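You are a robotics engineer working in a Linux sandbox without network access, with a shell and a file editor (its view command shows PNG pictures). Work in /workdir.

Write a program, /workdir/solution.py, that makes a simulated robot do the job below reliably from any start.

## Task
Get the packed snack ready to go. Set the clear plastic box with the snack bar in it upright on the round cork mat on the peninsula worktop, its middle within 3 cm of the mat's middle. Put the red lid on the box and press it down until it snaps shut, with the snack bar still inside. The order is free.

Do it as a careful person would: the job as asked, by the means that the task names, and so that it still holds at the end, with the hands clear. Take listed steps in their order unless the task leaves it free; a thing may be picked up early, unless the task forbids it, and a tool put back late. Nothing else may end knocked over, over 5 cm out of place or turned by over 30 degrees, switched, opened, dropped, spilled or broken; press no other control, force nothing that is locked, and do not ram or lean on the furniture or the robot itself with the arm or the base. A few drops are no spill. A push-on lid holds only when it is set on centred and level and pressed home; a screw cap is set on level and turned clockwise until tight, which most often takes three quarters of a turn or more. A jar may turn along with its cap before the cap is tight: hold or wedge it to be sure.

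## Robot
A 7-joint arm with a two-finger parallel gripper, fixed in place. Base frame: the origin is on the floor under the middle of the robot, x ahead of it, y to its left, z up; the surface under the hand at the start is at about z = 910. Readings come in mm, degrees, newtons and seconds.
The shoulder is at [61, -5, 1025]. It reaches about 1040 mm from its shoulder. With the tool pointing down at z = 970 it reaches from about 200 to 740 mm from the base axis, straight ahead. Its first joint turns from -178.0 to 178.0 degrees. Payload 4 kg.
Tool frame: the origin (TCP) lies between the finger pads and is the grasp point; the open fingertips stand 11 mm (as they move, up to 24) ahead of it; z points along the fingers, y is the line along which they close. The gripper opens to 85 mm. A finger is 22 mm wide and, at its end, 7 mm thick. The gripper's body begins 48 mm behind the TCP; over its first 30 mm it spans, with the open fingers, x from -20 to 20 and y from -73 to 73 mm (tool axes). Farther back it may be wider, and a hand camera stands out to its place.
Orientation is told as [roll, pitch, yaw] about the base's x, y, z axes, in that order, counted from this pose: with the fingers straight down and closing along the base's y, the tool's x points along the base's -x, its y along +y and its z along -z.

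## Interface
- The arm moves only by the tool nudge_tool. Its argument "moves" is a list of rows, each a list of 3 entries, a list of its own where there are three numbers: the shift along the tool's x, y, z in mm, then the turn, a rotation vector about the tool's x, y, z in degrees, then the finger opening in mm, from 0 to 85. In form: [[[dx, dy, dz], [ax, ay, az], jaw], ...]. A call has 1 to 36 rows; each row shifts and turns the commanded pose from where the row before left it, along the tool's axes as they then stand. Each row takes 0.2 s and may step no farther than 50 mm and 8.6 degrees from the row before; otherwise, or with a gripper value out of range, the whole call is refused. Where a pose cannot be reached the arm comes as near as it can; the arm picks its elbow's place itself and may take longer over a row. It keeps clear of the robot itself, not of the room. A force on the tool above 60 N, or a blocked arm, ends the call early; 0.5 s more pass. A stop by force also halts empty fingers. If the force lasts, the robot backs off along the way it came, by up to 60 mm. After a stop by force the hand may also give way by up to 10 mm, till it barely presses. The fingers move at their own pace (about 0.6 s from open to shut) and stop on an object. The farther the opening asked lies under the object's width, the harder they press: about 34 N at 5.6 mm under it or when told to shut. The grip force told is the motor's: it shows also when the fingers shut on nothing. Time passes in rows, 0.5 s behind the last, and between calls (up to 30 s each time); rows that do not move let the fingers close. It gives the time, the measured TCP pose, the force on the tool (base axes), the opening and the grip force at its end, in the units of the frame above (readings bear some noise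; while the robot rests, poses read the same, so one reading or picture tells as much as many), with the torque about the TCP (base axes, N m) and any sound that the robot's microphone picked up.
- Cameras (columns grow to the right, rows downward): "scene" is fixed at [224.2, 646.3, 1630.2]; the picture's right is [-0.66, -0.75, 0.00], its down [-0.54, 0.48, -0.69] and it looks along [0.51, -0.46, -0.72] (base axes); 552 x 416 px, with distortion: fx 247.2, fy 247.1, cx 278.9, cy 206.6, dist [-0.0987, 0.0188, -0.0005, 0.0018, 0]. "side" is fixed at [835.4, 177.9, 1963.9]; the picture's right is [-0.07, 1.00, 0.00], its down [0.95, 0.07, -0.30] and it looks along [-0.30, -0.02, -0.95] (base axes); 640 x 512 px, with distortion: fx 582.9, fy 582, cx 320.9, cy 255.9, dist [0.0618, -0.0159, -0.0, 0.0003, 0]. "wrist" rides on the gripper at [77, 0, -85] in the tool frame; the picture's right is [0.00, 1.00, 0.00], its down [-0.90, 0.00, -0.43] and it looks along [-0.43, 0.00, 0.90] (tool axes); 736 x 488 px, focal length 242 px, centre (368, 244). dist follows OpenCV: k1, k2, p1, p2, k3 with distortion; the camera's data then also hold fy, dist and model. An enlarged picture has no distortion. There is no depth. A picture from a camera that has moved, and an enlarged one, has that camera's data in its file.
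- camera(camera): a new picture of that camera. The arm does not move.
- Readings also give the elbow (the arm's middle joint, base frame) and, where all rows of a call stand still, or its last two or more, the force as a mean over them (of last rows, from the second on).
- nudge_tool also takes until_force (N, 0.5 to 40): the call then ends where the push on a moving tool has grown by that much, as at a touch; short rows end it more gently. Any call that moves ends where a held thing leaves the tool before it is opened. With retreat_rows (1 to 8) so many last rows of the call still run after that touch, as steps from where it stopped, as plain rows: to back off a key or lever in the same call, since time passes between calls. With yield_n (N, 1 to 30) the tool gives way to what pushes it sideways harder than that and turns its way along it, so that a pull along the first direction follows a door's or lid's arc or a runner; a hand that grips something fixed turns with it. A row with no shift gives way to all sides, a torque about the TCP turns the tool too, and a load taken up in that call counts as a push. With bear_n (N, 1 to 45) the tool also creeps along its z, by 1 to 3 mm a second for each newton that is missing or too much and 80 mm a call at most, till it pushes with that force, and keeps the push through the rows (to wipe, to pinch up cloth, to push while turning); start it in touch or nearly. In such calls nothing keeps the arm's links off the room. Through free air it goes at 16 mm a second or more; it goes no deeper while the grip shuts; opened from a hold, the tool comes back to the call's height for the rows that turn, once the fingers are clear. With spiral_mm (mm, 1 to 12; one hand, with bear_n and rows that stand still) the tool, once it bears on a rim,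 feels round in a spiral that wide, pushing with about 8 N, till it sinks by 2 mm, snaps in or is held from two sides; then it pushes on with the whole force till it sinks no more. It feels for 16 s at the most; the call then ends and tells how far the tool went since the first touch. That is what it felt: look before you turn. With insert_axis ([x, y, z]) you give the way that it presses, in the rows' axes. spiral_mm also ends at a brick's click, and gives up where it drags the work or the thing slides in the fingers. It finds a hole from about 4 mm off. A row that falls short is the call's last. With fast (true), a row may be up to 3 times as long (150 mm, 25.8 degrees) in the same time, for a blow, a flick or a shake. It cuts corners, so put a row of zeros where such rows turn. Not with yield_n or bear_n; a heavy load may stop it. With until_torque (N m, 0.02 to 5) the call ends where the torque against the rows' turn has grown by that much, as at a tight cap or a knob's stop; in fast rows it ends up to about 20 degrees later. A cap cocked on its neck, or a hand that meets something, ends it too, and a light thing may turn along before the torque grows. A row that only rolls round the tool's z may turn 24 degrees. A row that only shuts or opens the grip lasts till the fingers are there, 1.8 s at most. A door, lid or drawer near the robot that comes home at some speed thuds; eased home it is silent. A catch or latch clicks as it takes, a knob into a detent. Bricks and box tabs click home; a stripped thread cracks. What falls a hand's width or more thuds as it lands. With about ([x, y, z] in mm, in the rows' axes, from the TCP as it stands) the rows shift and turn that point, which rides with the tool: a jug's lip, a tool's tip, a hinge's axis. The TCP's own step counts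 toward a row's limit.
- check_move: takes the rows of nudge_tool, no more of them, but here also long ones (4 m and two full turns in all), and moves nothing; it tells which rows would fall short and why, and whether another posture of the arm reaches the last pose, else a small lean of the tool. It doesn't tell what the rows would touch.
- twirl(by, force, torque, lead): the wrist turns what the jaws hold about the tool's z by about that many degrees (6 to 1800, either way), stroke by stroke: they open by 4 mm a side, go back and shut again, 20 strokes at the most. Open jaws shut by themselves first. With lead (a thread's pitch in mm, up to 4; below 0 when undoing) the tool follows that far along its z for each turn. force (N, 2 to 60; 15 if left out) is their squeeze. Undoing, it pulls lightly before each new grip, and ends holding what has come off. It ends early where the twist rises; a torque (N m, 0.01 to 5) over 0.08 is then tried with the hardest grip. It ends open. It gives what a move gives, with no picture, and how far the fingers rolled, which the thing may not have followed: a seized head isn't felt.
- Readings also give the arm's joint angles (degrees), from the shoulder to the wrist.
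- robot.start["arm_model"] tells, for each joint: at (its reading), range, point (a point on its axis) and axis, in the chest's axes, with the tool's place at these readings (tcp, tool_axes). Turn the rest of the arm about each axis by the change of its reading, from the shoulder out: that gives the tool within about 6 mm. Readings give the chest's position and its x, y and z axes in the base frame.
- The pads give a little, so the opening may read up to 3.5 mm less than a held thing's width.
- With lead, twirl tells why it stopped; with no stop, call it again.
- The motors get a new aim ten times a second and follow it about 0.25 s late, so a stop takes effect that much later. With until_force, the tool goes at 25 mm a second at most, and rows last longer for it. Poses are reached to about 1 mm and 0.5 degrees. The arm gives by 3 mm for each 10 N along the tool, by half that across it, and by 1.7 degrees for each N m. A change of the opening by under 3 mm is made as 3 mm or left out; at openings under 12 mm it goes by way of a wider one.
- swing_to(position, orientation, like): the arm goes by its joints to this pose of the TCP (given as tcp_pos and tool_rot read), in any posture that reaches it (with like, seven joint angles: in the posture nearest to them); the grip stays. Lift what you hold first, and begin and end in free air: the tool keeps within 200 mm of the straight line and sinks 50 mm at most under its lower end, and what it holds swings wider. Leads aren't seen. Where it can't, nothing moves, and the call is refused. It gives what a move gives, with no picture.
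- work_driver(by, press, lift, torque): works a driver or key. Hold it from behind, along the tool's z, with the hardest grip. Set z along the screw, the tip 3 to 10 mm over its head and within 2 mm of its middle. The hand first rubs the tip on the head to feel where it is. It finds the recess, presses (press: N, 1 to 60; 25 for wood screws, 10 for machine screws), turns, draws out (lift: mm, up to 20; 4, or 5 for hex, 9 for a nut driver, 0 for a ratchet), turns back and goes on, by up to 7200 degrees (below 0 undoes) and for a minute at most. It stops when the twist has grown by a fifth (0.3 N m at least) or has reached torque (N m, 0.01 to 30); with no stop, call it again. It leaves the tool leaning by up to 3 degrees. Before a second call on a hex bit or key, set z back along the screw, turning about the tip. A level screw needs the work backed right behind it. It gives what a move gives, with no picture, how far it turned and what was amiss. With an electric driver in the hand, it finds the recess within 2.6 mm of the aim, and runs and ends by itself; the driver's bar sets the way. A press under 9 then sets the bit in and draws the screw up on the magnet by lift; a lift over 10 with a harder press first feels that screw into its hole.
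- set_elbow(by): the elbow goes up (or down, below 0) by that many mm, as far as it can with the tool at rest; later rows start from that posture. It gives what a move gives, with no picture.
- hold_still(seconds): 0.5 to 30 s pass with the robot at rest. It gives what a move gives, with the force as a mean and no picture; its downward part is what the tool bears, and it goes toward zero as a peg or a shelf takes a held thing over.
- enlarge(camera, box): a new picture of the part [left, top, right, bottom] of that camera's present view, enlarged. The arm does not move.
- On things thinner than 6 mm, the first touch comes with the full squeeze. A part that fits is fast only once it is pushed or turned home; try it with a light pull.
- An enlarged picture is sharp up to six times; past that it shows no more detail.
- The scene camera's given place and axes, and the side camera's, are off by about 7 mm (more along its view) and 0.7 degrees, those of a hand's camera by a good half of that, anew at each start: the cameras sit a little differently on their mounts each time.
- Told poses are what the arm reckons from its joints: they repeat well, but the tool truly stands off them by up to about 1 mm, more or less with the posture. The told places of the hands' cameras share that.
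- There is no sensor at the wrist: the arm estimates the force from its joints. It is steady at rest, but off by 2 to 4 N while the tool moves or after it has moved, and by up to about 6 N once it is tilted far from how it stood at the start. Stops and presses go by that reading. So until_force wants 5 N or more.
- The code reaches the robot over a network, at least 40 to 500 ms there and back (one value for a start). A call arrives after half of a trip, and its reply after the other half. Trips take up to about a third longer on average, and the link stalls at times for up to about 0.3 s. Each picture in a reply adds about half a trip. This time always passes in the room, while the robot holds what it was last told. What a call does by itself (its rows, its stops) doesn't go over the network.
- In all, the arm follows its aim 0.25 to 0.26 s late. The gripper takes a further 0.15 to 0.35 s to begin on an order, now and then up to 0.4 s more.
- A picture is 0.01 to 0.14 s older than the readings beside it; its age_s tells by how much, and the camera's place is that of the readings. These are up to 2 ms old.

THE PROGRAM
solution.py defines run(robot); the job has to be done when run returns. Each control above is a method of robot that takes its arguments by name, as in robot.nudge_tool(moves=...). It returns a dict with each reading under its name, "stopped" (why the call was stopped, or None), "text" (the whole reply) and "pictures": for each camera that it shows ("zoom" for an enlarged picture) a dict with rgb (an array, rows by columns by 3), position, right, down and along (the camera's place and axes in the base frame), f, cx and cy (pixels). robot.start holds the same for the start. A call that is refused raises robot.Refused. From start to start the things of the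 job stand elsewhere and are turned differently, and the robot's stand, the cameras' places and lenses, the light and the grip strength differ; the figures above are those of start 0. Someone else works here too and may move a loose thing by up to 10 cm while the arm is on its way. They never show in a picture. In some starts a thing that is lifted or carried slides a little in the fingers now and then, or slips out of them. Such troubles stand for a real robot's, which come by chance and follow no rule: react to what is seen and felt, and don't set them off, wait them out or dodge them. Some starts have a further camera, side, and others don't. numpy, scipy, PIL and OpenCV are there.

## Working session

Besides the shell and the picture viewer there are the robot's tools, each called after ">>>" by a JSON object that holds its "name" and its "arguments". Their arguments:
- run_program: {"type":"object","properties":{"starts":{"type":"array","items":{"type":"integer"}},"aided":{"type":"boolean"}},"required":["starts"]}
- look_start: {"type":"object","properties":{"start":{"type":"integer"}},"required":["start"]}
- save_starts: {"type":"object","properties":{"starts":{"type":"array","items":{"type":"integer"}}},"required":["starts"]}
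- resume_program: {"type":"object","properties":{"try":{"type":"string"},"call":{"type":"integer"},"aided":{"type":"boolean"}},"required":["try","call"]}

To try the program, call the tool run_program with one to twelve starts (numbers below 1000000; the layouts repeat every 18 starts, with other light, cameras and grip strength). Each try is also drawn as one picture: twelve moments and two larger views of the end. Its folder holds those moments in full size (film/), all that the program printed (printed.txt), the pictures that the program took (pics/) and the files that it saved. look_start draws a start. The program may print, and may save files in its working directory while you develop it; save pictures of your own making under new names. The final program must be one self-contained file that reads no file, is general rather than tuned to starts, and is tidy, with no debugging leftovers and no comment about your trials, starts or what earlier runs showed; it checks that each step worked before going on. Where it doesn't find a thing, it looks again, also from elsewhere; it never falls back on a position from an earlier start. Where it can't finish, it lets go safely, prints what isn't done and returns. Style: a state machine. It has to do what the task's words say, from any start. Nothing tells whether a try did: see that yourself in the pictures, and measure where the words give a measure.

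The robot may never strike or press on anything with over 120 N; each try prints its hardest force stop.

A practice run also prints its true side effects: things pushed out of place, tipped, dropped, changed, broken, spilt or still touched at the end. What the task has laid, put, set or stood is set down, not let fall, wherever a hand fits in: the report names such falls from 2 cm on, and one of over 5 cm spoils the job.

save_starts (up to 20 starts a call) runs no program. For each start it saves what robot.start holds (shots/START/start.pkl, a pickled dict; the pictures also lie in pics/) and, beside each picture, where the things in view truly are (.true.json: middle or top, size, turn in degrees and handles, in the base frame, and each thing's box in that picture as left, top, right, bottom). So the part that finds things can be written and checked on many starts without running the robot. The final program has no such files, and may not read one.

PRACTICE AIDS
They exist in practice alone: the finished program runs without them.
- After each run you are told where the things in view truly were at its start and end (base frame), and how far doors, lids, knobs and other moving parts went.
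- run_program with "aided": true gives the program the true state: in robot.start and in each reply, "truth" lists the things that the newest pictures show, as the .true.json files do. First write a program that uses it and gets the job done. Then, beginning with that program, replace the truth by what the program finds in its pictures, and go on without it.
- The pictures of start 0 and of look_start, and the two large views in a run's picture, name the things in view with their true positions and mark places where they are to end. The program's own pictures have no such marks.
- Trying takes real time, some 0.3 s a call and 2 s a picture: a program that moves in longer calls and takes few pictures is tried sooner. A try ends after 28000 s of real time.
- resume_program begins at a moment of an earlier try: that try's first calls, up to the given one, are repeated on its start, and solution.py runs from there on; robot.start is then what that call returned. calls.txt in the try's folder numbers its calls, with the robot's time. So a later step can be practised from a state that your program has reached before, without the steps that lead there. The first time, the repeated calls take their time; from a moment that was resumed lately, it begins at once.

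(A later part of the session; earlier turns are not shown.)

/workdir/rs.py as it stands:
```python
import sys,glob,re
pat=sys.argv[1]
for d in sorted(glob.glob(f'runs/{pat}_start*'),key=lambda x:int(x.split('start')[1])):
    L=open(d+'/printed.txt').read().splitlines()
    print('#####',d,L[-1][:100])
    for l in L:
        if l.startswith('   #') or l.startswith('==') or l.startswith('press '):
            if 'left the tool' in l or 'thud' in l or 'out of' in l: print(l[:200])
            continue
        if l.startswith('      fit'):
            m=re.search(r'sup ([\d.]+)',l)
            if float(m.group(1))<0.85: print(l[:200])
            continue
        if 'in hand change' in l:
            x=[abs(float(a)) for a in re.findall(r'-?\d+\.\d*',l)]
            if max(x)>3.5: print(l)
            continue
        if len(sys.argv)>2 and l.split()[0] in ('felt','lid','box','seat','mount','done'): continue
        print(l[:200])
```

```bash
cd /workdir && python rs.py 015
```

```text
##### runs/015_start0 done
felt 909.9201978271756 180.0
      in hand change [0.8 1.1 3.7] [-0.4 -0.5 -0.3]
      mount [-2.3 -2.3  0.8] [0.  0.1 0. ]
lid felt 909.5755976466656 seen 910.0889490937993
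box check 0.8691099476439791 0.7609561752988048 [0.7 1.2 0. ] 0.39391256242261363
seat True [-1.   1.  43.5] [ 1.5  0.1 -0.2]
lid on box 1.0 [-1.5  0.8 42.7] [ 0.  -0.7 -0.2]
lid on box 1.0 [-1.4  0.1 41.1] [ 0.2 -0.7 -0.1]
done
##### runs/015_start1 done
felt 908.789075145933 180.0
      in hand change [ 0.6 -4.7  6.7] [-0.3 -0.6 -0.4]
      mount [ 3.4 -0.2  6.3] [ 0.3 -0.1 -0.1]
lid felt 908.4211815642227 seen 910.447461386025
      fit box[1] bring_lid sup 0.82 vis 0.61 -> [674.8  47.8 946.5] yaw -83.7 tilt 0.0
box check 0.8181818181818182 0.6133828996282528 [0.4 1.3 0. ] 0.6671537847128093
seat True [-1.1  0.8 42.7] [1.5 0.1 0.1]
lid on box 0.9954337899543378 [-1.5  0.8 43.1] [ 1.2 -0.3 -0.2]
lid on box 1.0 [-1.   1.3 41.3] [ 1.2 -0.6 -0.2]
done
##### runs/015_start3 done
felt 909.4323052418463 180.0
      mount [ 1.5 -1.7  1.8] [-0.3 -0.2 -0.1]
lid felt 909.0853672239781 seen 909.5812085715588
      fit box[1] bring_lid sup 0.81 vis 0.72 -> [617.9 132.3 946.5] yaw -75.4 tilt 0.0
box check 0.8089887640449438 0.717741935483871 [-1.6 -2.2  0. ] 0.500308262855583
seat True [-1.3  0.3 43. ] [ 1.5 -0.2 -0.1]
lid on box 0.9953703703703703 [-0.9 -0.5 42.2] [-0.2 -0.8 -0.2]
lid on box 0.9953051643192489 [-1.1 -0.6 41. ] [-0.3 -0.8 -0.2]
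done
##### runs/015_start4 done
felt 908.5444859124069 180.0
      in hand change [0.3 6.3 4.7] [ 5.1 -0.4 -0.4]
      mount [-2.9  3.6  0.1] [-0.3  0.4  0.2]
lid felt 907.7167494490773 seen 911.1979490044297
      fit lid[1] see_held sup 0.75 vis 0.66 -> [ 751.8 -311.3  952.9] yaw -88.3 tilt 2.4
      in hand change [-1.5  4.   1.4] [1.7 1.8 1.7]
box check 0.9344262295081968 0.7439024390243902 [ 0.8 -1.5  0. ] -0.020098830585212113
seat True [-1.   0.6 41.9] [ 1.2 -0.  -0.2]
lid on box 0.9719626168224299 [-1.1 -0.7 41.5] [-2.1  1.5  0.1]
lid on box 0.9812206572769953 [-0.3 -0.2 39.7] [-2.1  1.3  0. ]
done
##### runs/015_start5 done
felt 908.2722046226293 175.0
      in hand change [ 0.6 -5.   5.8] [-0.4 -0.3 -0.4]
      in hand change [ -0.  -12.   -7.7] [-11.3  -0.   -0. ]
      mount [ 2.3 -1.3  4.7] [-0.3  0.3  0.1]
lid felt 908.3981276316194 seen 911.218581291111
      in hand change [-0.1  2.1  3.1] [ 4.1 -0.  -0. ]
box check 0.8827160493827161 0.6067415730337079 [2.7 1.1 0. ] 0.16558762111775138
      in hand change [0.  1.4 3.3] [ 4.4 -0.3  0. ]
seat True [-1.3  0.3 43.6] [1.7 0.2 0.2]
lid on box 0.9953703703703703 [-2.5  0.7 42.9] [-0.1 -0.2  0.7]
lid on box 0.9906542056074766 [-2.6  0.7 41.3] [-0.2  0.1  0.5]
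done
##### runs/015_start6 done
felt 909.2253971870981 180.0
      in hand change [ 0.2 -1.2  4.2] [-0.2 -0.3 -0.3]
      mount [ 0.1 -8.1 -2.3] [-0.1 -0.3 -0.1]
lid felt 908.6651328069066 seen 911.3283193596666
      fit box[1] bring_lid sup 0.81 vis 0.76 -> [455.3  17.7 946.5] yaw -72.7 tilt 0.0
box check 0.8085106382978723 0.7611336032388664 [0.8 1.  0. ] -0.43508872215262784
seat True [-0.8  0.7 42.8] [ 1.3 -0.3  0.1]
lid on box 1.0 [-1.9  0.3 43.7] [-0.  -0.4 -0. ]
lid on box 0.9951690821256038 [-1.6  0.4 42.6] [ 0.2 -0.6 -0. ]
done
##### runs/015_start7 done
felt 909.6201978271756 180.0
      mount [-1.8 -2.5  0.3] [0.  0.1 0.1]
lid felt 909.1035295027303 seen 910.2876496742708
box check 0.9090909090909091 0.7333333333333333 [-0.5 -0.3  0. ] 0.6387979226701219
seat True [-1.2  0.3 44.1] [ 1.4  0.  -0.1]
lid on box 1.0 [-1.5 -1.  42.5] [-0.1 -0.5  0.2]
lid on box 0.9952830188679245 [-0.9 -0.6 42. ] [ 0.2 -0.9  0.2]
done
##### runs/015_start8 done
felt 909.4942012750619 180.0
      in hand change [ 0.8  3.9 -0.3] [ 0.3 -0.3 -0.2]
      mount [-2.5 -3.2 -4.1] [ 0.1 -0.4 -0.1]
      fit mat[3] measure_box sup 0.76 vis 0.61 -> [661.1 -79.3 913. ] yaw 5.8 tilt 0.0
lid felt 908.8356708670057 seen 911.0458247766285
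      fit box[1] bring_lid sup 0.77 vis 0.78 -> [656.6 -78.7 946.5] yaw -96.0 tilt 0.0
box check 0.7696335078534031 0.7827868852459017 [-0.2  3.2  0. ] 1.402316388318198
seat True [-1.1  0.8 42.4] [ 1.6  0.1 -0.1]
lid on box 0.995260663507109 [-0.6  0.6 43.6] [ 1.  -0.7 -0.3]
lid on box 0.9951456310679612 [-0.8  0.7 42.9] [ 1.3 -0.9 -0.3]
done
##### runs/015_start9 done
felt 909.7323052418462 180.0
      in hand change [  0.4 -11.   -7.4] [-10.2  -0.5  -0.3]
      mount [-2.9 -1.5 -2.7] [0.3 0.2 0.1]
lid felt 909.2950014366805 seen 909.8094694772263
box check 0.873015873015873 0.7682926829268293 [0.1 0.5 0. ] -0.035430353136632675
seat True [-1.5  0.2 43. ] [ 1.3 -0.1  0.2]
lid on box 1.0 [-1.9 -0.8 43.3] [-0.1 -1.   0.3]
lid on box 1.0 [-1.8 -0.3 41.1] [-0.  -0.8  0.3]
done
##### runs/015_start10 not done
felt 909.7201978271755 180.0
      in hand change [-0.2 -0.7 -7.7] [-1.  -0.5 -0. ]
      mount [ 0.6  2.3 -8.3] [-0.3  0.1  0. ]
      fit lid[1] pick_lid sup 0.80 vis 0.80 -> [ 461.8 -122.7  924.9] yaw -86.8 tilt 4.3
lid felt 909.0461277598804 seen 906.4252156917106
   #31 nudge t58.2 [411.3, -123.9, 980.1] q[  2   3  31 120 -16  43 -48] w0.0 Fz0.1 stopped in row 3: the held thing left the tool; the commande   | lid [461.0, -120.0, 931.0] y93.0 t2 z[920.0, 943.0]
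pick_lid: stopped in row 3: the held thing left the tool; the commanded pose is now the measured one
      mount [-0.   1.1 -8.4] [-0.5  0.2  0.1]
      fit lid[1] pick_lid sup 0.79 vis 0.81 -> [ 464.2 -120.8  928. ] yaw -83.0 tilt 6.5
lid felt 910.0980437418737 seen 909.5936000128919
      fit lid[1] see_held sup 0.81 vis 0.64 -> [ 466.8 -119.1  957.3] yaw -81.1 tilt 4.0
      in hand change [0.1 4.3 2.8] [3.5 2.1 2.1]
   #50 nudge t91.3 [375.5, -8.5, 981.3] q[ 34  -7  35 128   3  42 -79] w0.0 Fz0.0 stopped in row 4: the held thing left the tool; the commande   | lid [444.0, -68.0, 931.0] y100.0 t2 z[920.0, 943.0]
bring_lid: stopped in row 4: the held thing left the tool; the commanded pose is now the measured one
      mount [-0.2  1.9 -8.2] [-0.4  0.2  0.1]
      fit mat[3] measure_box sup 0.76 vis 0.61 -> [504.1 143.6 913. ] yaw 10.7 tilt 0.0
lid felt 912.3144781762915 seen 911.909821889383
   #67 nudge t127.7 [394.6, -76.4, 982.6] q[-13  -1   8 123 -13  43 -50] w0.0 Fz-0.4 stopped in row 2: the held thing left the tool; the commande   | lid [439.0, -67.0, 931.0] y102.0 t2 z[920.0, 943.0
pick_lid: stopped in row 2: the held thing left the tool; the commanded pose is now the measured one
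      mount [-0.3  1.7 -8.2] [-0.4  0.2  0.1]
lid felt 912.4579138884394 seen 912.5489495763534
   #84 nudge t157.9 [390.4, -77.6, 983.0] q[  8  -2  30 124 -13  43 -48] w0.0 Fz1.2 stopped in row 3: the held thing left the tool; the commande   | lid [435.0, -67.0, 931.0] y102.0 t2 z[920.0, 943.0]
pick_lid: stopped in row 3: the held thing left the tool; the commanded pose is now the measured one
      mount [-0.8  1.  -8.4] [-0.6  0.4  0.2]
      fit mat[3] measure_box sup 0.79 vis 0.61 -> [503.5 143.3 913. ] yaw 8.6 tilt 0.0
      fit lid[1] pick_lid sup 0.79 vis 0.88 -> [437.5 -67.7 928.2] yaw -74.2 tilt 6.7
lid felt 912.7466607318916 seen 909.849289646162
      fit lid[1] see_held sup 0.84 vis 0.62 -> [429.8 -61.9 945.6] yaw -72.6 tilt 17.0
      in hand change [ -6.4 -11.  -11.5] [-16.8   2.4   2. ]
bring_lid: there is no way for the lid to the box
   #103 nudge t192.2 [388.5, -79.6, 983.5] q[-16  -1   8 123 -16  45 -40] w0.0 Fz0.6 stopped in row 1: the held thing left the tool; the commande  
      mount [-2.   0.6 -8.7] [-0.7  0.7  0.3]
      fit mat[3] measure_box sup 0.62 vis 0.61 -> [504.5 142.7 913. ] yaw -0.5 tilt 0.0
measure_box: the mat is not where it was
not done
##### runs/015_start11 done
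felt 909.9514672258705 180.0
      in hand change [-0.1  1.1  7.2] [-0.3 -0.4 -0. ]
      mount [-2.  -2.2  3.8] [-0.1 -0.4 -0.2]
lid felt 909.5657541067802 seen 910.2725810537743
box check 0.8776595744680851 0.752 [-0.5  0.8  0. ] 0.22250907116698215
seat True [-1.5  0.8 44. ] [ 1.7 -0.  -0.1]
lid on box 1.0 [-1.7 -1.1 43.1] [-0.3 -0.8 -0.1]
lid on box 0.9953917050691244 [-1.8 -1.2 42.1] [ 0.2 -0.7 -0.1]
done
##### runs/015_start12 <run_path>.Setback: stopped in row 1: the held thing left the tool; the commanded pose is now the me
felt 909.9201978271756 180.0
      in hand change [ 0.1 -4.8  0.6] [-0.6 -0.5 -0. ]
      mount [ 3.3 -2.7 -1.4] [0.1 0.3 0.1]
      fit mat[3] measure_box sup 0.78 vis 0.60 -> [531.3 136.9 913. ] yaw 8.7 tilt 0.0
      fit lid[1] pick_lid sup 0.74 vis 0.90 -> [ 463.  -130.4  925.2] yaw -85.5 tilt 5.4
lid felt 909.5853672239781 seen 906.7375892160716
   #31 nudge t58.7 [411.2, -132.5, 979.9] q[ -2   3  29 120 -18  44 -43] w0.0 Fz-0.6 stopped in row 3: the held thing left the tool; the commande   | lid [454.0, -120.0, 928.0] y96.0 t0 z[920.0, 937.0
pick_lid: stopped in row 3: the held thing left the tool; the commanded pose is now the measured one
      mount [ 3.7 -4.6 -1.9] [-0.3  0.2  0.1]
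lid felt 909.5174748071319 seen 907.9999285469389
   #48 nudge t89.6 [406.2, -127.6, 979.8] q[ 22   3  54 121 -20  45 -38] w0.0 Fz-1.2 stopped in row 2: the held thing left the tool; the commande   | lid [454.0, -120.0, 928.0] y97.0 t0 z[920.0, 937.0
pick_lid: stopped in row 2: the held thing left the tool; the commanded pose is now the measured one
      mount [ 4.7 -4.9 -1.8] [-0.4 -0.  -0.1]
      fit mat[3] measure_box sup 0.77 vis 0.63 -> [531.4 137.8 913. ] yaw -5.6 tilt 0.0
lid felt 909.5201104914449 seen 908.4111939964101
      fit lid[1] see_held sup 0.70 vis 0.69 -> [ 460.4 -120.6  953.3] yaw -78.8 tilt 2.7
bring_lid: the thing is not in the fingers as it should be
      mount [ 3.7 -3.6 -1.5] [-0.1  0.1 -0. ]
lid felt 909.5875858980751 seen 908.2008247095453
   #85 nudge t160.1 [409.8, -126.0, 979.5] q[ 12   4  43 120 -20  45 -37] w0.0 Fz0.0 stopped in row 2: the held thing left the tool; the commande   | lid [454.0, -122.0, 928.0] y96.0 t0 z[920.0, 937.0
pick_lid: stopped in row 2: the held thing left the tool; the commanded pose is now the measured one
   #86 nudge t160.9 [409.3, -126.0, 997.3] q[ 12   2  43 118 -17  48 -41] w0.0 Fz-0.2 stopped in row 1: the held thing left the tool; the commande  
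Traceback (most recent call last):
  File "solution.py", line 618, in run
    state = state()
  File "solution.py", line 902, in g
    print('==', name); return f(self, *a, **k)
                              ~^^^^^^^^^^^^^^^
  File "solution.py", line 799, in pick_lid
    self.arm.move(tool.raised(CARRY), step=13)
    ~~~~~~~~~~~~~^^^^^^^^^^^^^^^^^^^^^^^^^^^^^
  File "solution.py", line 220, in move
    raise Setback(stopped)
<run_path>.Setback: stopped in row 2: the held thing left the tool; the commanded pose is now the measured one

During handling of the above exception, another exception occurred:

Traceback (most recent call last):
  File "solution.py", line 915, in run
    try: _job.run()
         ~~~~~~~~^^
  File "solution.py", line 622, in run
    self.let_go()
    ~~~~~~~~~~~^^
  File "solution.py", line 648, in let_go
    self.rise()
    ~~~~~~~~~^^
  File "solution.py", line 630, in rise
    self.arm.move(self.arm.within_reach(self.arm.aim.at_height(self.worktop + CRUISE)), step=30)
    ~~~~~~~~~~~~~^^^^^^^^^^^^^^^^^^^^^^^^^^^^^^^^^^^^^^^^^^^^^^^^^^^^^^^^^^^^^^^^^^^^^^^^^^^^^^^
  File "solution.py", line 220, in move
    raise Setback(stopped)
<run_path>.Setback: stopped in row 1: the held thing left the tool; the commanded pose is now the measured one
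```

```bash
cd /workdir && cat build.sh && wc -l src/* hook.py dev.py rs.py && cat src/10_arm.py
```

```text
#!/bin/bash
cd /workdir; cat src/10_arm.py > solution.py; printf '\n\n' >> solution.py; cat src/20_vision.py src/30_job.py "$@" >> solution.py; python -c "import ast;ast.parse(open('solution.py').read())"
  239 src/10_arm.py
  314 src/20_vision.py
  312 src/30_job.py
   50 hook.py
   26 dev.py
   19 rs.py
  960 total
import itertools
from dataclasses import dataclass

import cv2
import numpy as np
from scipy import ndimage
from scipy.spatial.transform import Rotation

UP = np.array([0.0, 0.0, 1.0])
TOOL_DOWN = np.diag([-1.0, 1.0, -1.0])


# ---------------------------------------------------------------- geometry

def turn(axis, degrees):
    axis = np.asarray(axis, float)
    return Rotation.from_rotvec(axis / np.linalg.norm(axis) * np.radians(degrees)).as_matrix()


def rotvec(matrix):
    return Rotation.from_matrix(matrix).as_rotvec(degrees=True)


def from_rotvec(degrees):
    return Rotation.from_rotvec(degrees, degrees=True).as_matrix()


def unit(v):
    return v / max(np.linalg.norm(v), 1e-9)


def flat(v):
    return np.array([v[0], v[1], 0.0])


def heading(v):
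    return np.degrees(np.arctan2(v[1], v[0]))


def angle_between(a, b):
    return np.degrees(np.arccos(np.clip(unit(a) @ unit(b), -1, 1)))


def shortest_turn(a, b):
    """Rotation vector (degrees) that takes direction a to direction b."""
    return unit(np.cross(a, b)) * angle_between(a, b)


@dataclass(frozen=True)
class Pose:
    pos: np.ndarray
    rot: np.ndarray

    def __matmul__(self, other):
        return Pose(self.pos + self.rot @ other.pos, self.rot @ other.rot)

    def inverse(self):
        return Pose(-self.rot.T @ self.pos, self.rot.T)

    def apply(self, points):
        return np.asarray(points, float) @ self.rot.T + self.pos

    def shifted(self, by):
        return Pose(self.pos + by, self.rot)

    def raised(self, height):
        return self.shifted(UP * height)

    def at_height(self, z):
        return self.raised(z - self.pos[2])

    @property
    def tilt(self):
        return angle_between(self.rot[:, 2], UP)

    @property
    def yaw(self):
        return heading(self.rot[:, 0])


def upright(x, y, z, yaw):
    return Pose(np.array([x, y, z], float), turn(UP, yaw))


def tip_ahead(opening):
    """How far the fingertips stand ahead of the TCP; they swing on 57.5 mm links."""
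    return np.sqrt(57.5 ** 2 - (opening / 2 - 5.5) ** 2) - 33.2


# --------------------------------------------------------------------- arm

class Setback(Exception):
    """A step did not work; the job goes on from a new look."""


class Arm:
    """Moves the tool along straight lines and keeps track of the commanded pose."""

    def __init__(self, robot):
        self.robot = robot
        self.reading = robot.start
        self.sounds = []
        self.aim = self.pose
        self.jaw = float(np.clip(self.width, 0, 85))
        model = robot.start["arm_model"]
        joints = np.array(model["point"])
        self.shoulder = joints[1] + robot.start["chest position"]
        self.upper_arm = np.linalg.norm(joints[3] - joints[1])
        self.forearm = np.linalg.norm(joints[5] - joints[3])
        self.hand = np.linalg.norm(model["tcp"] - joints[5])

    def take(self, reading):
        self.reading = reading
        if reading.get("heard"):
            self.sounds.append(str(reading["heard"]))
        return reading

    @property
    def pose(self):
        rot = Rotation.from_euler("xyz", self.reading["tool_rot"], degrees=True).as_matrix()
        return Pose(np.array(self.reading["tcp_pos"], float), rot @ TOOL_DOWN)

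    @property
    def width(self):
        return self.reading["width"]

    @property
    def force(self):
        return np.array(self.reading.get("mean force", self.reading["contact_force"]), float)

    def outward(self, point):
        return unit(flat(point - self.shoulder))

    def lean_and_roll(self, pose):
        """Splits an orientation into its lean from straight down and the last joint's angle."""
        lean = shortest_turn(-UP, pose.rot[:, 2])
        camera_side = from_rotvec(-lean) @ pose.rot[:, 0]
        return lean, (heading(camera_side) - heading(self.outward(pose.pos)) + 180) % 360 - 180

    def pose_for(self, pos, lean, roll):
        yaw = heading(self.outward(pos)) + roll + 180
        return Pose(np.asarray(pos, float), from_rotvec(lean) @ turn(UP, yaw) @ TOOL_DOWN)

    def posture(self, pose):
        """Approximate joint angles for a pose with the elbow up, and the arm's spare length."""
        wrist = pose.pos - self.hand * pose.rot[:, 2]
        a, b, c = self.upper_arm, self.forearm, np.linalg.norm(wrist - self.shoulder)
        spare = a + b - c
        c = np.clip(c, abs(a - b) + 1, a + b - 0.1)
        elbow = 180 - np.degrees(np.arccos((a * a + b * b - c * c) / (2 * a * b)))
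        pitch = angle_between(UP, wrist - self.shoulder) - np.degrees(np.arccos((a * a + c * c - b * b) / (2 * a * c)))
        out = self.outward(wrist)
        forearm = turn(np.cross(UP, out), pitch + elbow) @ UP
        bend = angle_between(forearm, pose.rot[:, 2])
        return [heading(out), pitch, 0.0, elbow, 0.0, bend, self.lean_and_roll(pose)[1]], spare

    def reaches(self, *poses, spare=18):
        for pose in poses:
            joints, left = self.posture(pose)
            if left < spare or joints[3] > 138 or joints[5] > 112 or abs(joints[6]) > 155:
                return False
        return True

    def within_reach(self, pose):
        """The pose, leaning no more than it takes to bring it in reach."""
        axis = np.cross(self.outward(pose.pos), UP)
        for lean in sorted(range(-30, 46), key=abs):
            leaning = Pose(pose.pos, turn(axis, lean) @ pose.rot)
            if self.reaches(leaning):
                return leaning
        raise Setback("a place is out of reach")

    def line(self, start, end, step=45.0, carrying=False):
        """Poses along a straight line, the roll going the way that the last joint allows.

        When carrying, the lean turns with the hand, so that what it holds stays level."""
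        (lean0, roll0), (lean1, roll1) = self.lean_and_roll(start), self.lean_and_roll(end)
        yaw0, yaw1 = (heading(self.outward(p.pos)) + roll + 180 for p, roll in ((start, roll0), (end, roll1)))
        along = yaw1 - yaw0 if carrying else 0.0
        lean1 = turn(UP, -along) @ lean1
        rows = int(np.ceil(max(np.linalg.norm(end.pos - start.pos) / step,
                               (abs(yaw1 - yaw0) + np.linalg.norm(lean1 - lean0)) / 7.5, 1)))
        return [Pose(start.pos + s * (end.pos - start.pos),
                     from_rotvec(turn(UP, s * along) @ (lean0 + s * (lean1 - lean0)))
                     @ turn(UP, yaw0 + s * (yaw1 - yaw0)) @ TOOL_DOWN)
                for s in np.arange(1, rows + 1) / rows]

    def path(self, goals, step=45.0, carrying=False):
        poses = [self.aim]
        for goal in goals:
            poses += self.line(poses[-1], goal, step, carrying)
        return poses[1:]

    def follow(self, poses, pressing=False, **options):
        """Runs through the poses, one a row. Returns why the arm stopped early, or None."""
        for first in range(0, len(poses), 36):
            rows = []
            for pose in poses[first:first + 36]:
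                step = self.aim.inverse() @ pose
                rows.append([step.pos.tolist(), rotvec(step.rot).tolist(), self.jaw])
                self.aim = pose
            self.take(self.robot.nudge_tool(moves=rows, **options))
            if self.reading["stopped"]:
                self.aim = self.pose
                return self.reading["stopped"]
            if any(key.startswith("out of reach") for key in self.reading):
                self.aim = self.pose
                raise Setback("the arm fell short of its aim")
        if not pressing:
            miss = self.aim.inverse() @ self.pose
            self.aim = self.aim @ Pose(0.25 * miss.pos, from_rotvec(0.25 * rotvec(miss.rot)))
        return None

    def move(self, *goals, step=45.0, jaw=None, carrying=False):
        """Goes through the goals in free air."""
        if jaw is not None:
            self.jaw = float(jaw)
        stopped = self.follow(self.path(goals, step, carrying))
        if stopped:
            raise Setback(stopped)

    def feel(self, *goals, step=4.0, force=6):
        """Goes gently through the goals. Returns whether it met something on the way."""
        return bool(self.follow(self.path(goals, step), until_force=force))

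    def grip(self, opening):
        self.jaw = float(opening)
        self.follow([self.aim], pressing=True)

    def swing(self, pose):
        """Goes to a pose in free air in the plain elbow-up posture."""
        orientation = Rotation.from_matrix(pose.rot @ TOOL_DOWN).as_euler("xyz", degrees=True)
        try:
            self.take(self.robot.swing_to(position=pose.pos.tolist(), orientation=orientation.tolist(),
                                          like=[float(q) for q in self.posture(pose)[0]]))
            self.aim = self.pose
        except self.robot.Refused:
            self.move(pose)
```

```bash
cd /workdir && cat src/20_vision.py
```

```text
# ------------------------------------------------------------------ shapes

def ring(z, half_length, half_width, radius, per_corner=9):
    """Points of a level rounded rectangle."""
    points = []
    for quarter, (sx, sy) in enumerate(((1, 1), (-1, 1), (-1, -1), (1, -1))):
        a = np.radians(90 * quarter + np.linspace(0, 90, per_corner))
        points.append(np.c_[sx * (half_length - radius) + radius * np.cos(a),
                            sy * (half_width - radius) + radius * np.sin(a), np.full(per_corner, float(z))])
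    return np.vstack(points)


def block(xs, ys, zs):
    return np.array(list(itertools.product(xs, ys, zs)), float)


@dataclass(frozen=True)
class Shape:
    """A thing as convex parts. Its origin is under its middle, where it stands; x runs along it."""
    parts: tuple
    plan: tuple         # half length, half width and corner radius of its outline from above
    level: float        # the height of that outline
    bands: tuple        # (cue, from, to): a colour cue stands out between these depths within the outline

    @property
    def cue(self):
        return self.bands[0][0]

    def depth(self, points):
        """How far within the outline from above points of the thing's frame lie; below 0 outside it."""
        length, width, radius = self.plan
        a, b = np.abs(points[..., 0]) - length + radius, np.abs(points[..., 1]) - width + radius
        return radius - np.hypot(np.maximum(a, 0), np.maximum(b, 0)) - np.minimum(np.maximum(a, b), 0)


CONTRAST = {"red": 0.25, "grey": 0.09, "dark": 0.2}     # the least step of a cue that counts as an edge


LID = Shape((np.vstack([ring(10, 84.8, 48.6, 28.8), ring(23.4, 84.6, 48.4, 28.5),
                        ring(25.9, 82.9, 46.7, 26.9), ring(27, 79, 42.9, 23)]),
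             block((83.8, 84.9), (-24.4, 24.4), (0, 22.8)), block((-84.9, -83.8), (-24.4, 24.4), (0, 22.8))),
            plan=(85, 49, 28), level=20, bands=(("red", 0, 15), ("red", 15, 49)))
BOX = Shape((np.vstack([ring(55.5, 80.9, 45.1, 25.6), ring(58.9, 80.9, 45.1, 25.6)]),
             np.vstack([ring(2, 70, 35, 14), ring(56, 76, 40, 20)])),
            plan=(81, 45, 25), level=30, bands=(("grey", 0, 18), ("red", 25, 45)))
MAT = Shape((np.vstack([ring(z, 180, 180, 180, 24) for z in (0, 6)]),),
            plan=(180, 180, 180), level=5, bands=(("dark", 0, 9),))


CAMERA_MOUNT = Pose(np.array([77.0, 0.0, -85.0]), turn((0, 1, 0), -25.49) @ turn(UP, 90))


def gripper_parts(opening):
    """Convex parts that cover the fingers and the gripper's body, in the tool frame."""
    inner, tip = opening / 2, tip_ahead(opening)
    parts = [block((-30, 30), (-38, 38), (-75, -60)), block((-20, 20), (-20, 20), (-75, -47))]
    for s in (-1, 1):
        pad = block((-11, 11), (s * inner, s * (inner + 7)), (tip, tip - 38))
        joint = block((-14, 14), (s * (inner + 3), s * (inner + 17)), (tip - 38, tip - 52))
        knuckle = block((-20, 20), (s * 6, s * 22), (-80,))
        elbow = block((-14, 14), (s * (inner + 24), s * (inner + 38)), (tip - 50,))
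        parts += [np.vstack([pad, joint[joint[:, 2] > tip - 40]]), np.vstack([joint * (1.4, 1, 1), knuckle]),
                  np.vstack([joint, elbow]), np.vstack([elbow, block((-14, 14), (s * 45, s * 72), (-85,))])]
    return parts


# ------------------------------------------------------------------ vision

class View:
    """A picture with its camera, split into colour cues that shading hardly changes."""

    def __init__(self, picture, base=None, mount=Pose(np.zeros(3), np.eye(3))):
        self.rgb = cv2.GaussianBlur(np.asarray(picture["rgb"], np.float32), (0, 0), 0.7)
        self.base = base or Pose(np.asarray(picture["position"], float),
                                 np.c_[picture["right"], picture["down"], picture["along"]])
        self.mount = mount
        self.focal = np.array([picture["f"], picture.get("fy", picture["f"])])
        self.centre = np.array([picture["cx"], picture["cy"]]) - 0.5
        self.dist = picture.get("dist")
        self.clear = np.ones(self.rgb.shape[:2], np.float32)
        r, g, b = np.moveaxis(np.log(self.rgb + 10), 2, 0)
        self.cues = {"red": r - g, "grey": b - r, "dark": -g}

    def project(self, points, camera=None):
        camera = camera or self.base @ self.mount
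        p = (np.asarray(points, float) - camera.pos) @ camera.rot
        xy = p[..., :2] / np.maximum(p[..., 2:], 1.0)
        if self.dist is not None:
            k1, k2, p1, p2, k3 = self.dist
            x, y = xy[..., 0], xy[..., 1]
            r2 = np.minimum(x * x + y * y, 3.0)
            gain = 1 + r2 * (k1 + r2 * (k2 + r2 * k3))
            xy = np.stack([x * gain + 2 * p1 * x * y + p2 * (r2 + 2 * x * x),
                           y * gain + p1 * (r2 + 2 * y * y) + 2 * p2 * x * y], -1)
        return xy * self.focal + self.centre

    def hide(self, parts, margin):
        """Marks what the given convex parts (base frame) cover as unusable."""
        for part in parts:
            hull = cv2.convexHull(np.clip(self.project(part), -5000, 5000).round().astype(np.int32))
            cv2.fillConvexPoly(self.clear, hull, 0)
            cv2.polylines(self.clear, [hull], True, 0, 2 * margin + 1)

    @staticmethod
    def sample(image, pixels):
        return ndimage.map_coordinates(image, [pixels[..., 1], pixels[..., 0]], order=1, cval=0.0)


def outline(view, shape, pose, spacing=3.0):
    """Points of the shape (its own frame) that form its outline in the view, with outward normals."""
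    flats = [view.project(pose.apply(part)) for part in shape.parts]
    hulls = [cv2.convexHull(f.astype(np.float32), returnPoints=False)[:, 0] for f in flats]
    points, normals = [], []
    for i, (part, f, hull) in enumerate(zip(shape.parts, flats, hulls)):
        loop = np.r_[hull, hull[0]]
        edges = np.diff(f[loop], axis=0)
        lengths = np.linalg.norm(edges, axis=1) + 1e-9
        ends = np.cumsum(lengths)
        at = np.arange(spacing / 2, ends[-1], max(spacing, ends[-1] / 400))
        k = np.searchsorted(ends, at)
        share = (1 - (ends[k] - at) / lengths[k])[:, None]
        where = f[loop[k]] + share * edges[k]
        keep = np.ones(len(at), bool)
        for j, (other, other_hull) in enumerate(zip(flats, hulls)):
            if j != i:
                corners = other[other_hull]
                sides = np.roll(corners, -1, axis=0) - corners
                sides /= np.linalg.norm(sides, axis=1)[:, None] + 1e-9
                gaps = where[:, None] - corners
                keep &= (gaps[..., 0] * sides[:, 1] - gaps[..., 1] * sides[:, 0]).max(axis=1) > 0
        points.append((part[loop[k]] + share * (part[loop[k + 1]] - part[loop[k]]))[keep])
        normals.append((np.c_[edges[k, 1], -edges[k, 0]] / lengths[k, None])[keep])
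    return np.vstack(points), np.vstack(normals)


@dataclass(frozen=True)
class Edges:
    points: np.ndarray      # the visible points of an outline, in the shape's frame
    normals: np.ndarray
    pixels: np.ndarray      # where the picture has its edge
    found: np.ndarray
    total: int              # the number of points, hidden ones included


def find_edges(view, shape, pose, reach):
    """Looks up to reach pixels across the expected outline for the step in the shape's cue."""
    points, normals = outline(view, shape, pose)
    pixels = view.project(pose.apply(points))
    offsets = np.arange(-reach - 2, reach + 2.01, 0.5)
    lines = pixels[:, None] + offsets[:, None] * normals[:, None]
    clear = view.sample(view.clear, lines) > 0.99
    cue = view.sample(view.cues[shape.cue], lines)
    steps = np.where(clear[:, :-8] & clear[:, 8:], cue[:, :-8] - cue[:, 8:], 0.0)
    if shape.cue == "grey":
        steps[view.sample(view.cues["red"], lines[:, 8:]) > np.median(view.cues["red"]) + 0.3] = 0
    favoured = np.minimum(steps, 2.5 * CONTRAST[shape.cue]) * (1 - 0.3 * np.abs(offsets[4:-4]) / reach) + 0.1 * steps
    best = favoured.argmax(axis=1)
    rows = np.arange(len(best))
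    found = steps[rows, best] > CONTRAST[shape.cue]
    edges = lines[rows, best + 4]
    for window in (4, 3, 2.5):
        near = np.arange(-window, window + 0.01, 0.5)
        lines = edges[:, None] + near[:, None] * normals[:, None]
        r, g, b = (view.sample(view.rgb[..., c], lines) for c in range(3))
        r_out, g_out, b_out = (c[:, -2:].mean(axis=1, keepdims=True) + 10 for c in (r, g, b))
        level = {"red": b - g + 0.25 * (r - g * r_out / g_out),      # nearly blind to white highlights
                 "grey": b - r * b_out / r_out, "dark": -g}[shape.cue]
        slope = np.maximum(level[:, :-1] - level[:, 1:], 0) ** 2 + 1e-9
        edges = edges + normals * (slope @ (near[1:] - 0.25) / slope.sum(axis=1))[:, None]
    seen = clear[:, len(offsets) // 2 - 6:len(offsets) // 2 + 7].all(axis=1)
    found &= (view.sample(view.clear, lines) > 0.99).all(axis=1)
    return Edges(points[seen], normals[seen], edges[seen], found[seen], len(points))


@dataclass(frozen=True)
class Sighting:
    pose: Pose
    support: float      # the share of the visible outline that lies on an edge in the pictures
    visible: float      # the share of the outline that is in view

    @property
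    def sure(self):
        return self.support > 0.72 and self.visible > 0.35


# How far x, y, z (mm) and the turns about them (degrees) may stray in a fit.
STANDING = (100, 100, 0, 0, 0, 45)
LEVEL = (100, 100, 10, 0, 0, 45)
LOOSE = (30, 30, 20, 15, 15, 20)
PINCHED = (10, 1.5, 0.4, 20, 15, 15)
MOUNTING = (3, 3, 6, 0.5, 0.5, 0.5)


def adjusted(pose, change, about=(0, 0, 0)):
    """The pose shifted by change[:3] and turned by change[3:] about a point, all in its own frame."""
    rot = from_rotvec(change[3:])
    return pose @ Pose(np.add(change[:3], about) - rot @ about, rot)


def fit(views, shape, pose, spread, reaches=(14, 6, 3), about=(0, 0, 0), calibrate=False):
    """Moves the shape until its outline lies on the edges in all views.

    With calibrate, the views' common camera mount is fitted too, and left in them."""
    scale = np.array(spread + (MOUNTING if calibrate else (0,) * 6), float)
    free = np.flatnonzero(scale)
    mounts = [view.mount for view in views]
    state = np.zeros(12)

    def misses(state):
        placed = adjusted(pose, state[:6], about)
        return np.concatenate([
            ((view.project(placed.apply(points), view.base @ adjusted(mount, state[6:])) - edges) * normals).sum(axis=1)
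            for view, mount, (points, normals, edges) in zip(views, mounts, matches)])

    for reach in reaches:
        edges = [find_edges(view, shape, adjusted(pose, state[:6], about), reach) for view in views]
        matches = [(e.points[e.found], e.normals[e.found], e.pixels[e.found]) for e in edges]
        if sum(e.found.sum() for e in edges) < 15:
            return Sighting(pose, 0.0, 0.0)
        for softness in (reach / 2, reach / 4, reach / 5):
            miss = misses(state)
            slopes = np.stack([(misses(state + 0.01 * np.eye(12)[i]) - miss) / 0.01 for i in free], 1)
            weighted = slopes.T * 0.2 / (1 + (miss / softness) ** 2)
            state[free] -= np.linalg.solve(weighted @ slopes + np.diag(scale[free] ** -2.0),
                                           weighted @ miss + state[free] / scale[free] ** 2)
        for view, mount in zip(views, mounts):
            view.mount = adjusted(mount, state[6:])
    seen = sum(len(e.found) for e in edges)
    return Sighting(adjusted(pose, state[:6], about), float((np.abs(misses(state)) < 1.5).sum() / seen),
                    seen / sum(e.total for e in edges))


def likely_places(view, shape, z, count=4, cell=5.0):
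    """Where, seen from above, a patch of the shape's outline and colours stands out most."""
    x, y = np.meshgrid(np.arange(100, 1100, cell), np.arange(-900, 900, cell), indexing="ij")
    pixels = view.project(np.stack([x, y, np.full_like(x, z + shape.level)], -1))
    clear = (view.sample(view.clear, pixels) > 0.99).astype(np.float32)
    cues = {cue: view.sample(view.cues[cue], pixels) * clear for cue, _, _ in shape.bands}
    length, width, _ = shape.plan
    span = np.arange(-((length + 30) // cell), (length + 30) // cell + 1) * cell
    patch = np.stack(np.meshgrid(span, span, indexing="ij"), -1)

    def mean(image, zone):
        return cv2.filter2D(image, -1, (zone / zone.sum()).astype(np.float32), borderType=cv2.BORDER_CONSTANT)

    yaws = range(0, 180, 10) if length > width else (0,)
    scores = []
    for yaw in yaws:
        depth = shape.depth(patch @ turn(UP, yaw)[:2, :2])
        around = (depth < -4) & (depth > -22)
        marks = []
        for cue, first, last in shape.bands:
            zones = ((depth >= first) & (depth <= last), around)
            shares = [np.maximum(mean(clear, zone), 0.01) for zone in zones]
            inner, outer = (mean(cues[cue], zone) / share for zone, share in zip(zones, shares))
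            marks.append((inner - outer) / CONTRAST[cue] * np.clip(2.5 * np.minimum(*shares) - 0.75, 0, 1))
        scores.append(np.prod(np.maximum(marks, 0), axis=0) ** (1 / len(marks)))
    best, which = np.max(scores, axis=0), np.argmax(scores, axis=0)
    peaks = np.argwhere((best == ndimage.maximum_filter(best, 11)) & (best > 0.4))
    peaks = sorted(map(tuple, peaks), key=lambda p: -best[p])[:count]
    return [upright(x[p], y[p], z, yaws[which[p]]) for p in peaks]


def search(view, shape, z, spread=LEVEL):
    """The shape's pose, if it shows clearly anywhere in the view."""
    for place in likely_places(view, shape, z):
        sighting = fit([view], shape, place, spread)
        if sighting.sure:
            return sighting.pose
    return None


def shows_bar(view, box):
    """Whether a good part of the box's floor is covered by the red snack bar."""
    floor = box.apply(block(np.arange(-64, 65, 4), np.arange(-30, 31, 3), (18,)))
    pixels = view.project(floor)
    red = view.sample(view.cues["red"], pixels)[view.sample(view.clear, pixels) > 0.99]
    return red.size > 0 and np.mean(red > np.median(view.cues["red"]) + CONTRAST["red"]) > 0.15


class Eye:
    """The cameras. It learns how the wrist camera sits on its mount."""

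    def __init__(self, arm):
        self.arm = arm
        self.mount = CAMERA_MOUNT
        self.calibrated = False
        self.fixed_cameras = [name for name in arm.robot.start["pictures"] if name != "wrist"]

    def look(self, camera="wrist"):
        picture = self.arm.robot.camera(camera=camera)["pictures"][camera]
        if camera != "wrist":
            return View(picture)
        view = View(picture, self.arm.pose, self.mount)
        view.hide([view.base.apply(part) for part in gripper_parts(self.arm.width)], 4 if self.calibrated else 9)
        return view

    def calibrate(self, views, shape, pose):
        """Fits the mount to views of one thing from several sides. Returns the thing's pose."""
        sighting = fit(views, shape, pose, STANDING, (18, 8, 4, 3), calibrate=True)
        if sighting.support < 0.88:
            raise Setback("the views for calibrating the camera disagree")
        self.mount, self.calibrated = views[0].mount, True
        return sighting.pose

    def viewpoint(self, point, distance, roll):
        """A tool pose from which the wrist camera looks down on a point."""
        axis = np.cross(self.arm.outward(point), UP)
        for lean in sorted(range(-20, 50, 4), key=abs):
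            rot = self.arm.pose_for(point, axis * lean, roll).rot
            pose = Pose(point - rot @ (60, 0, distance), rot)
            if self.arm.reaches(pose):
                return pose
        raise Setback("there is no place in reach to look from")
```

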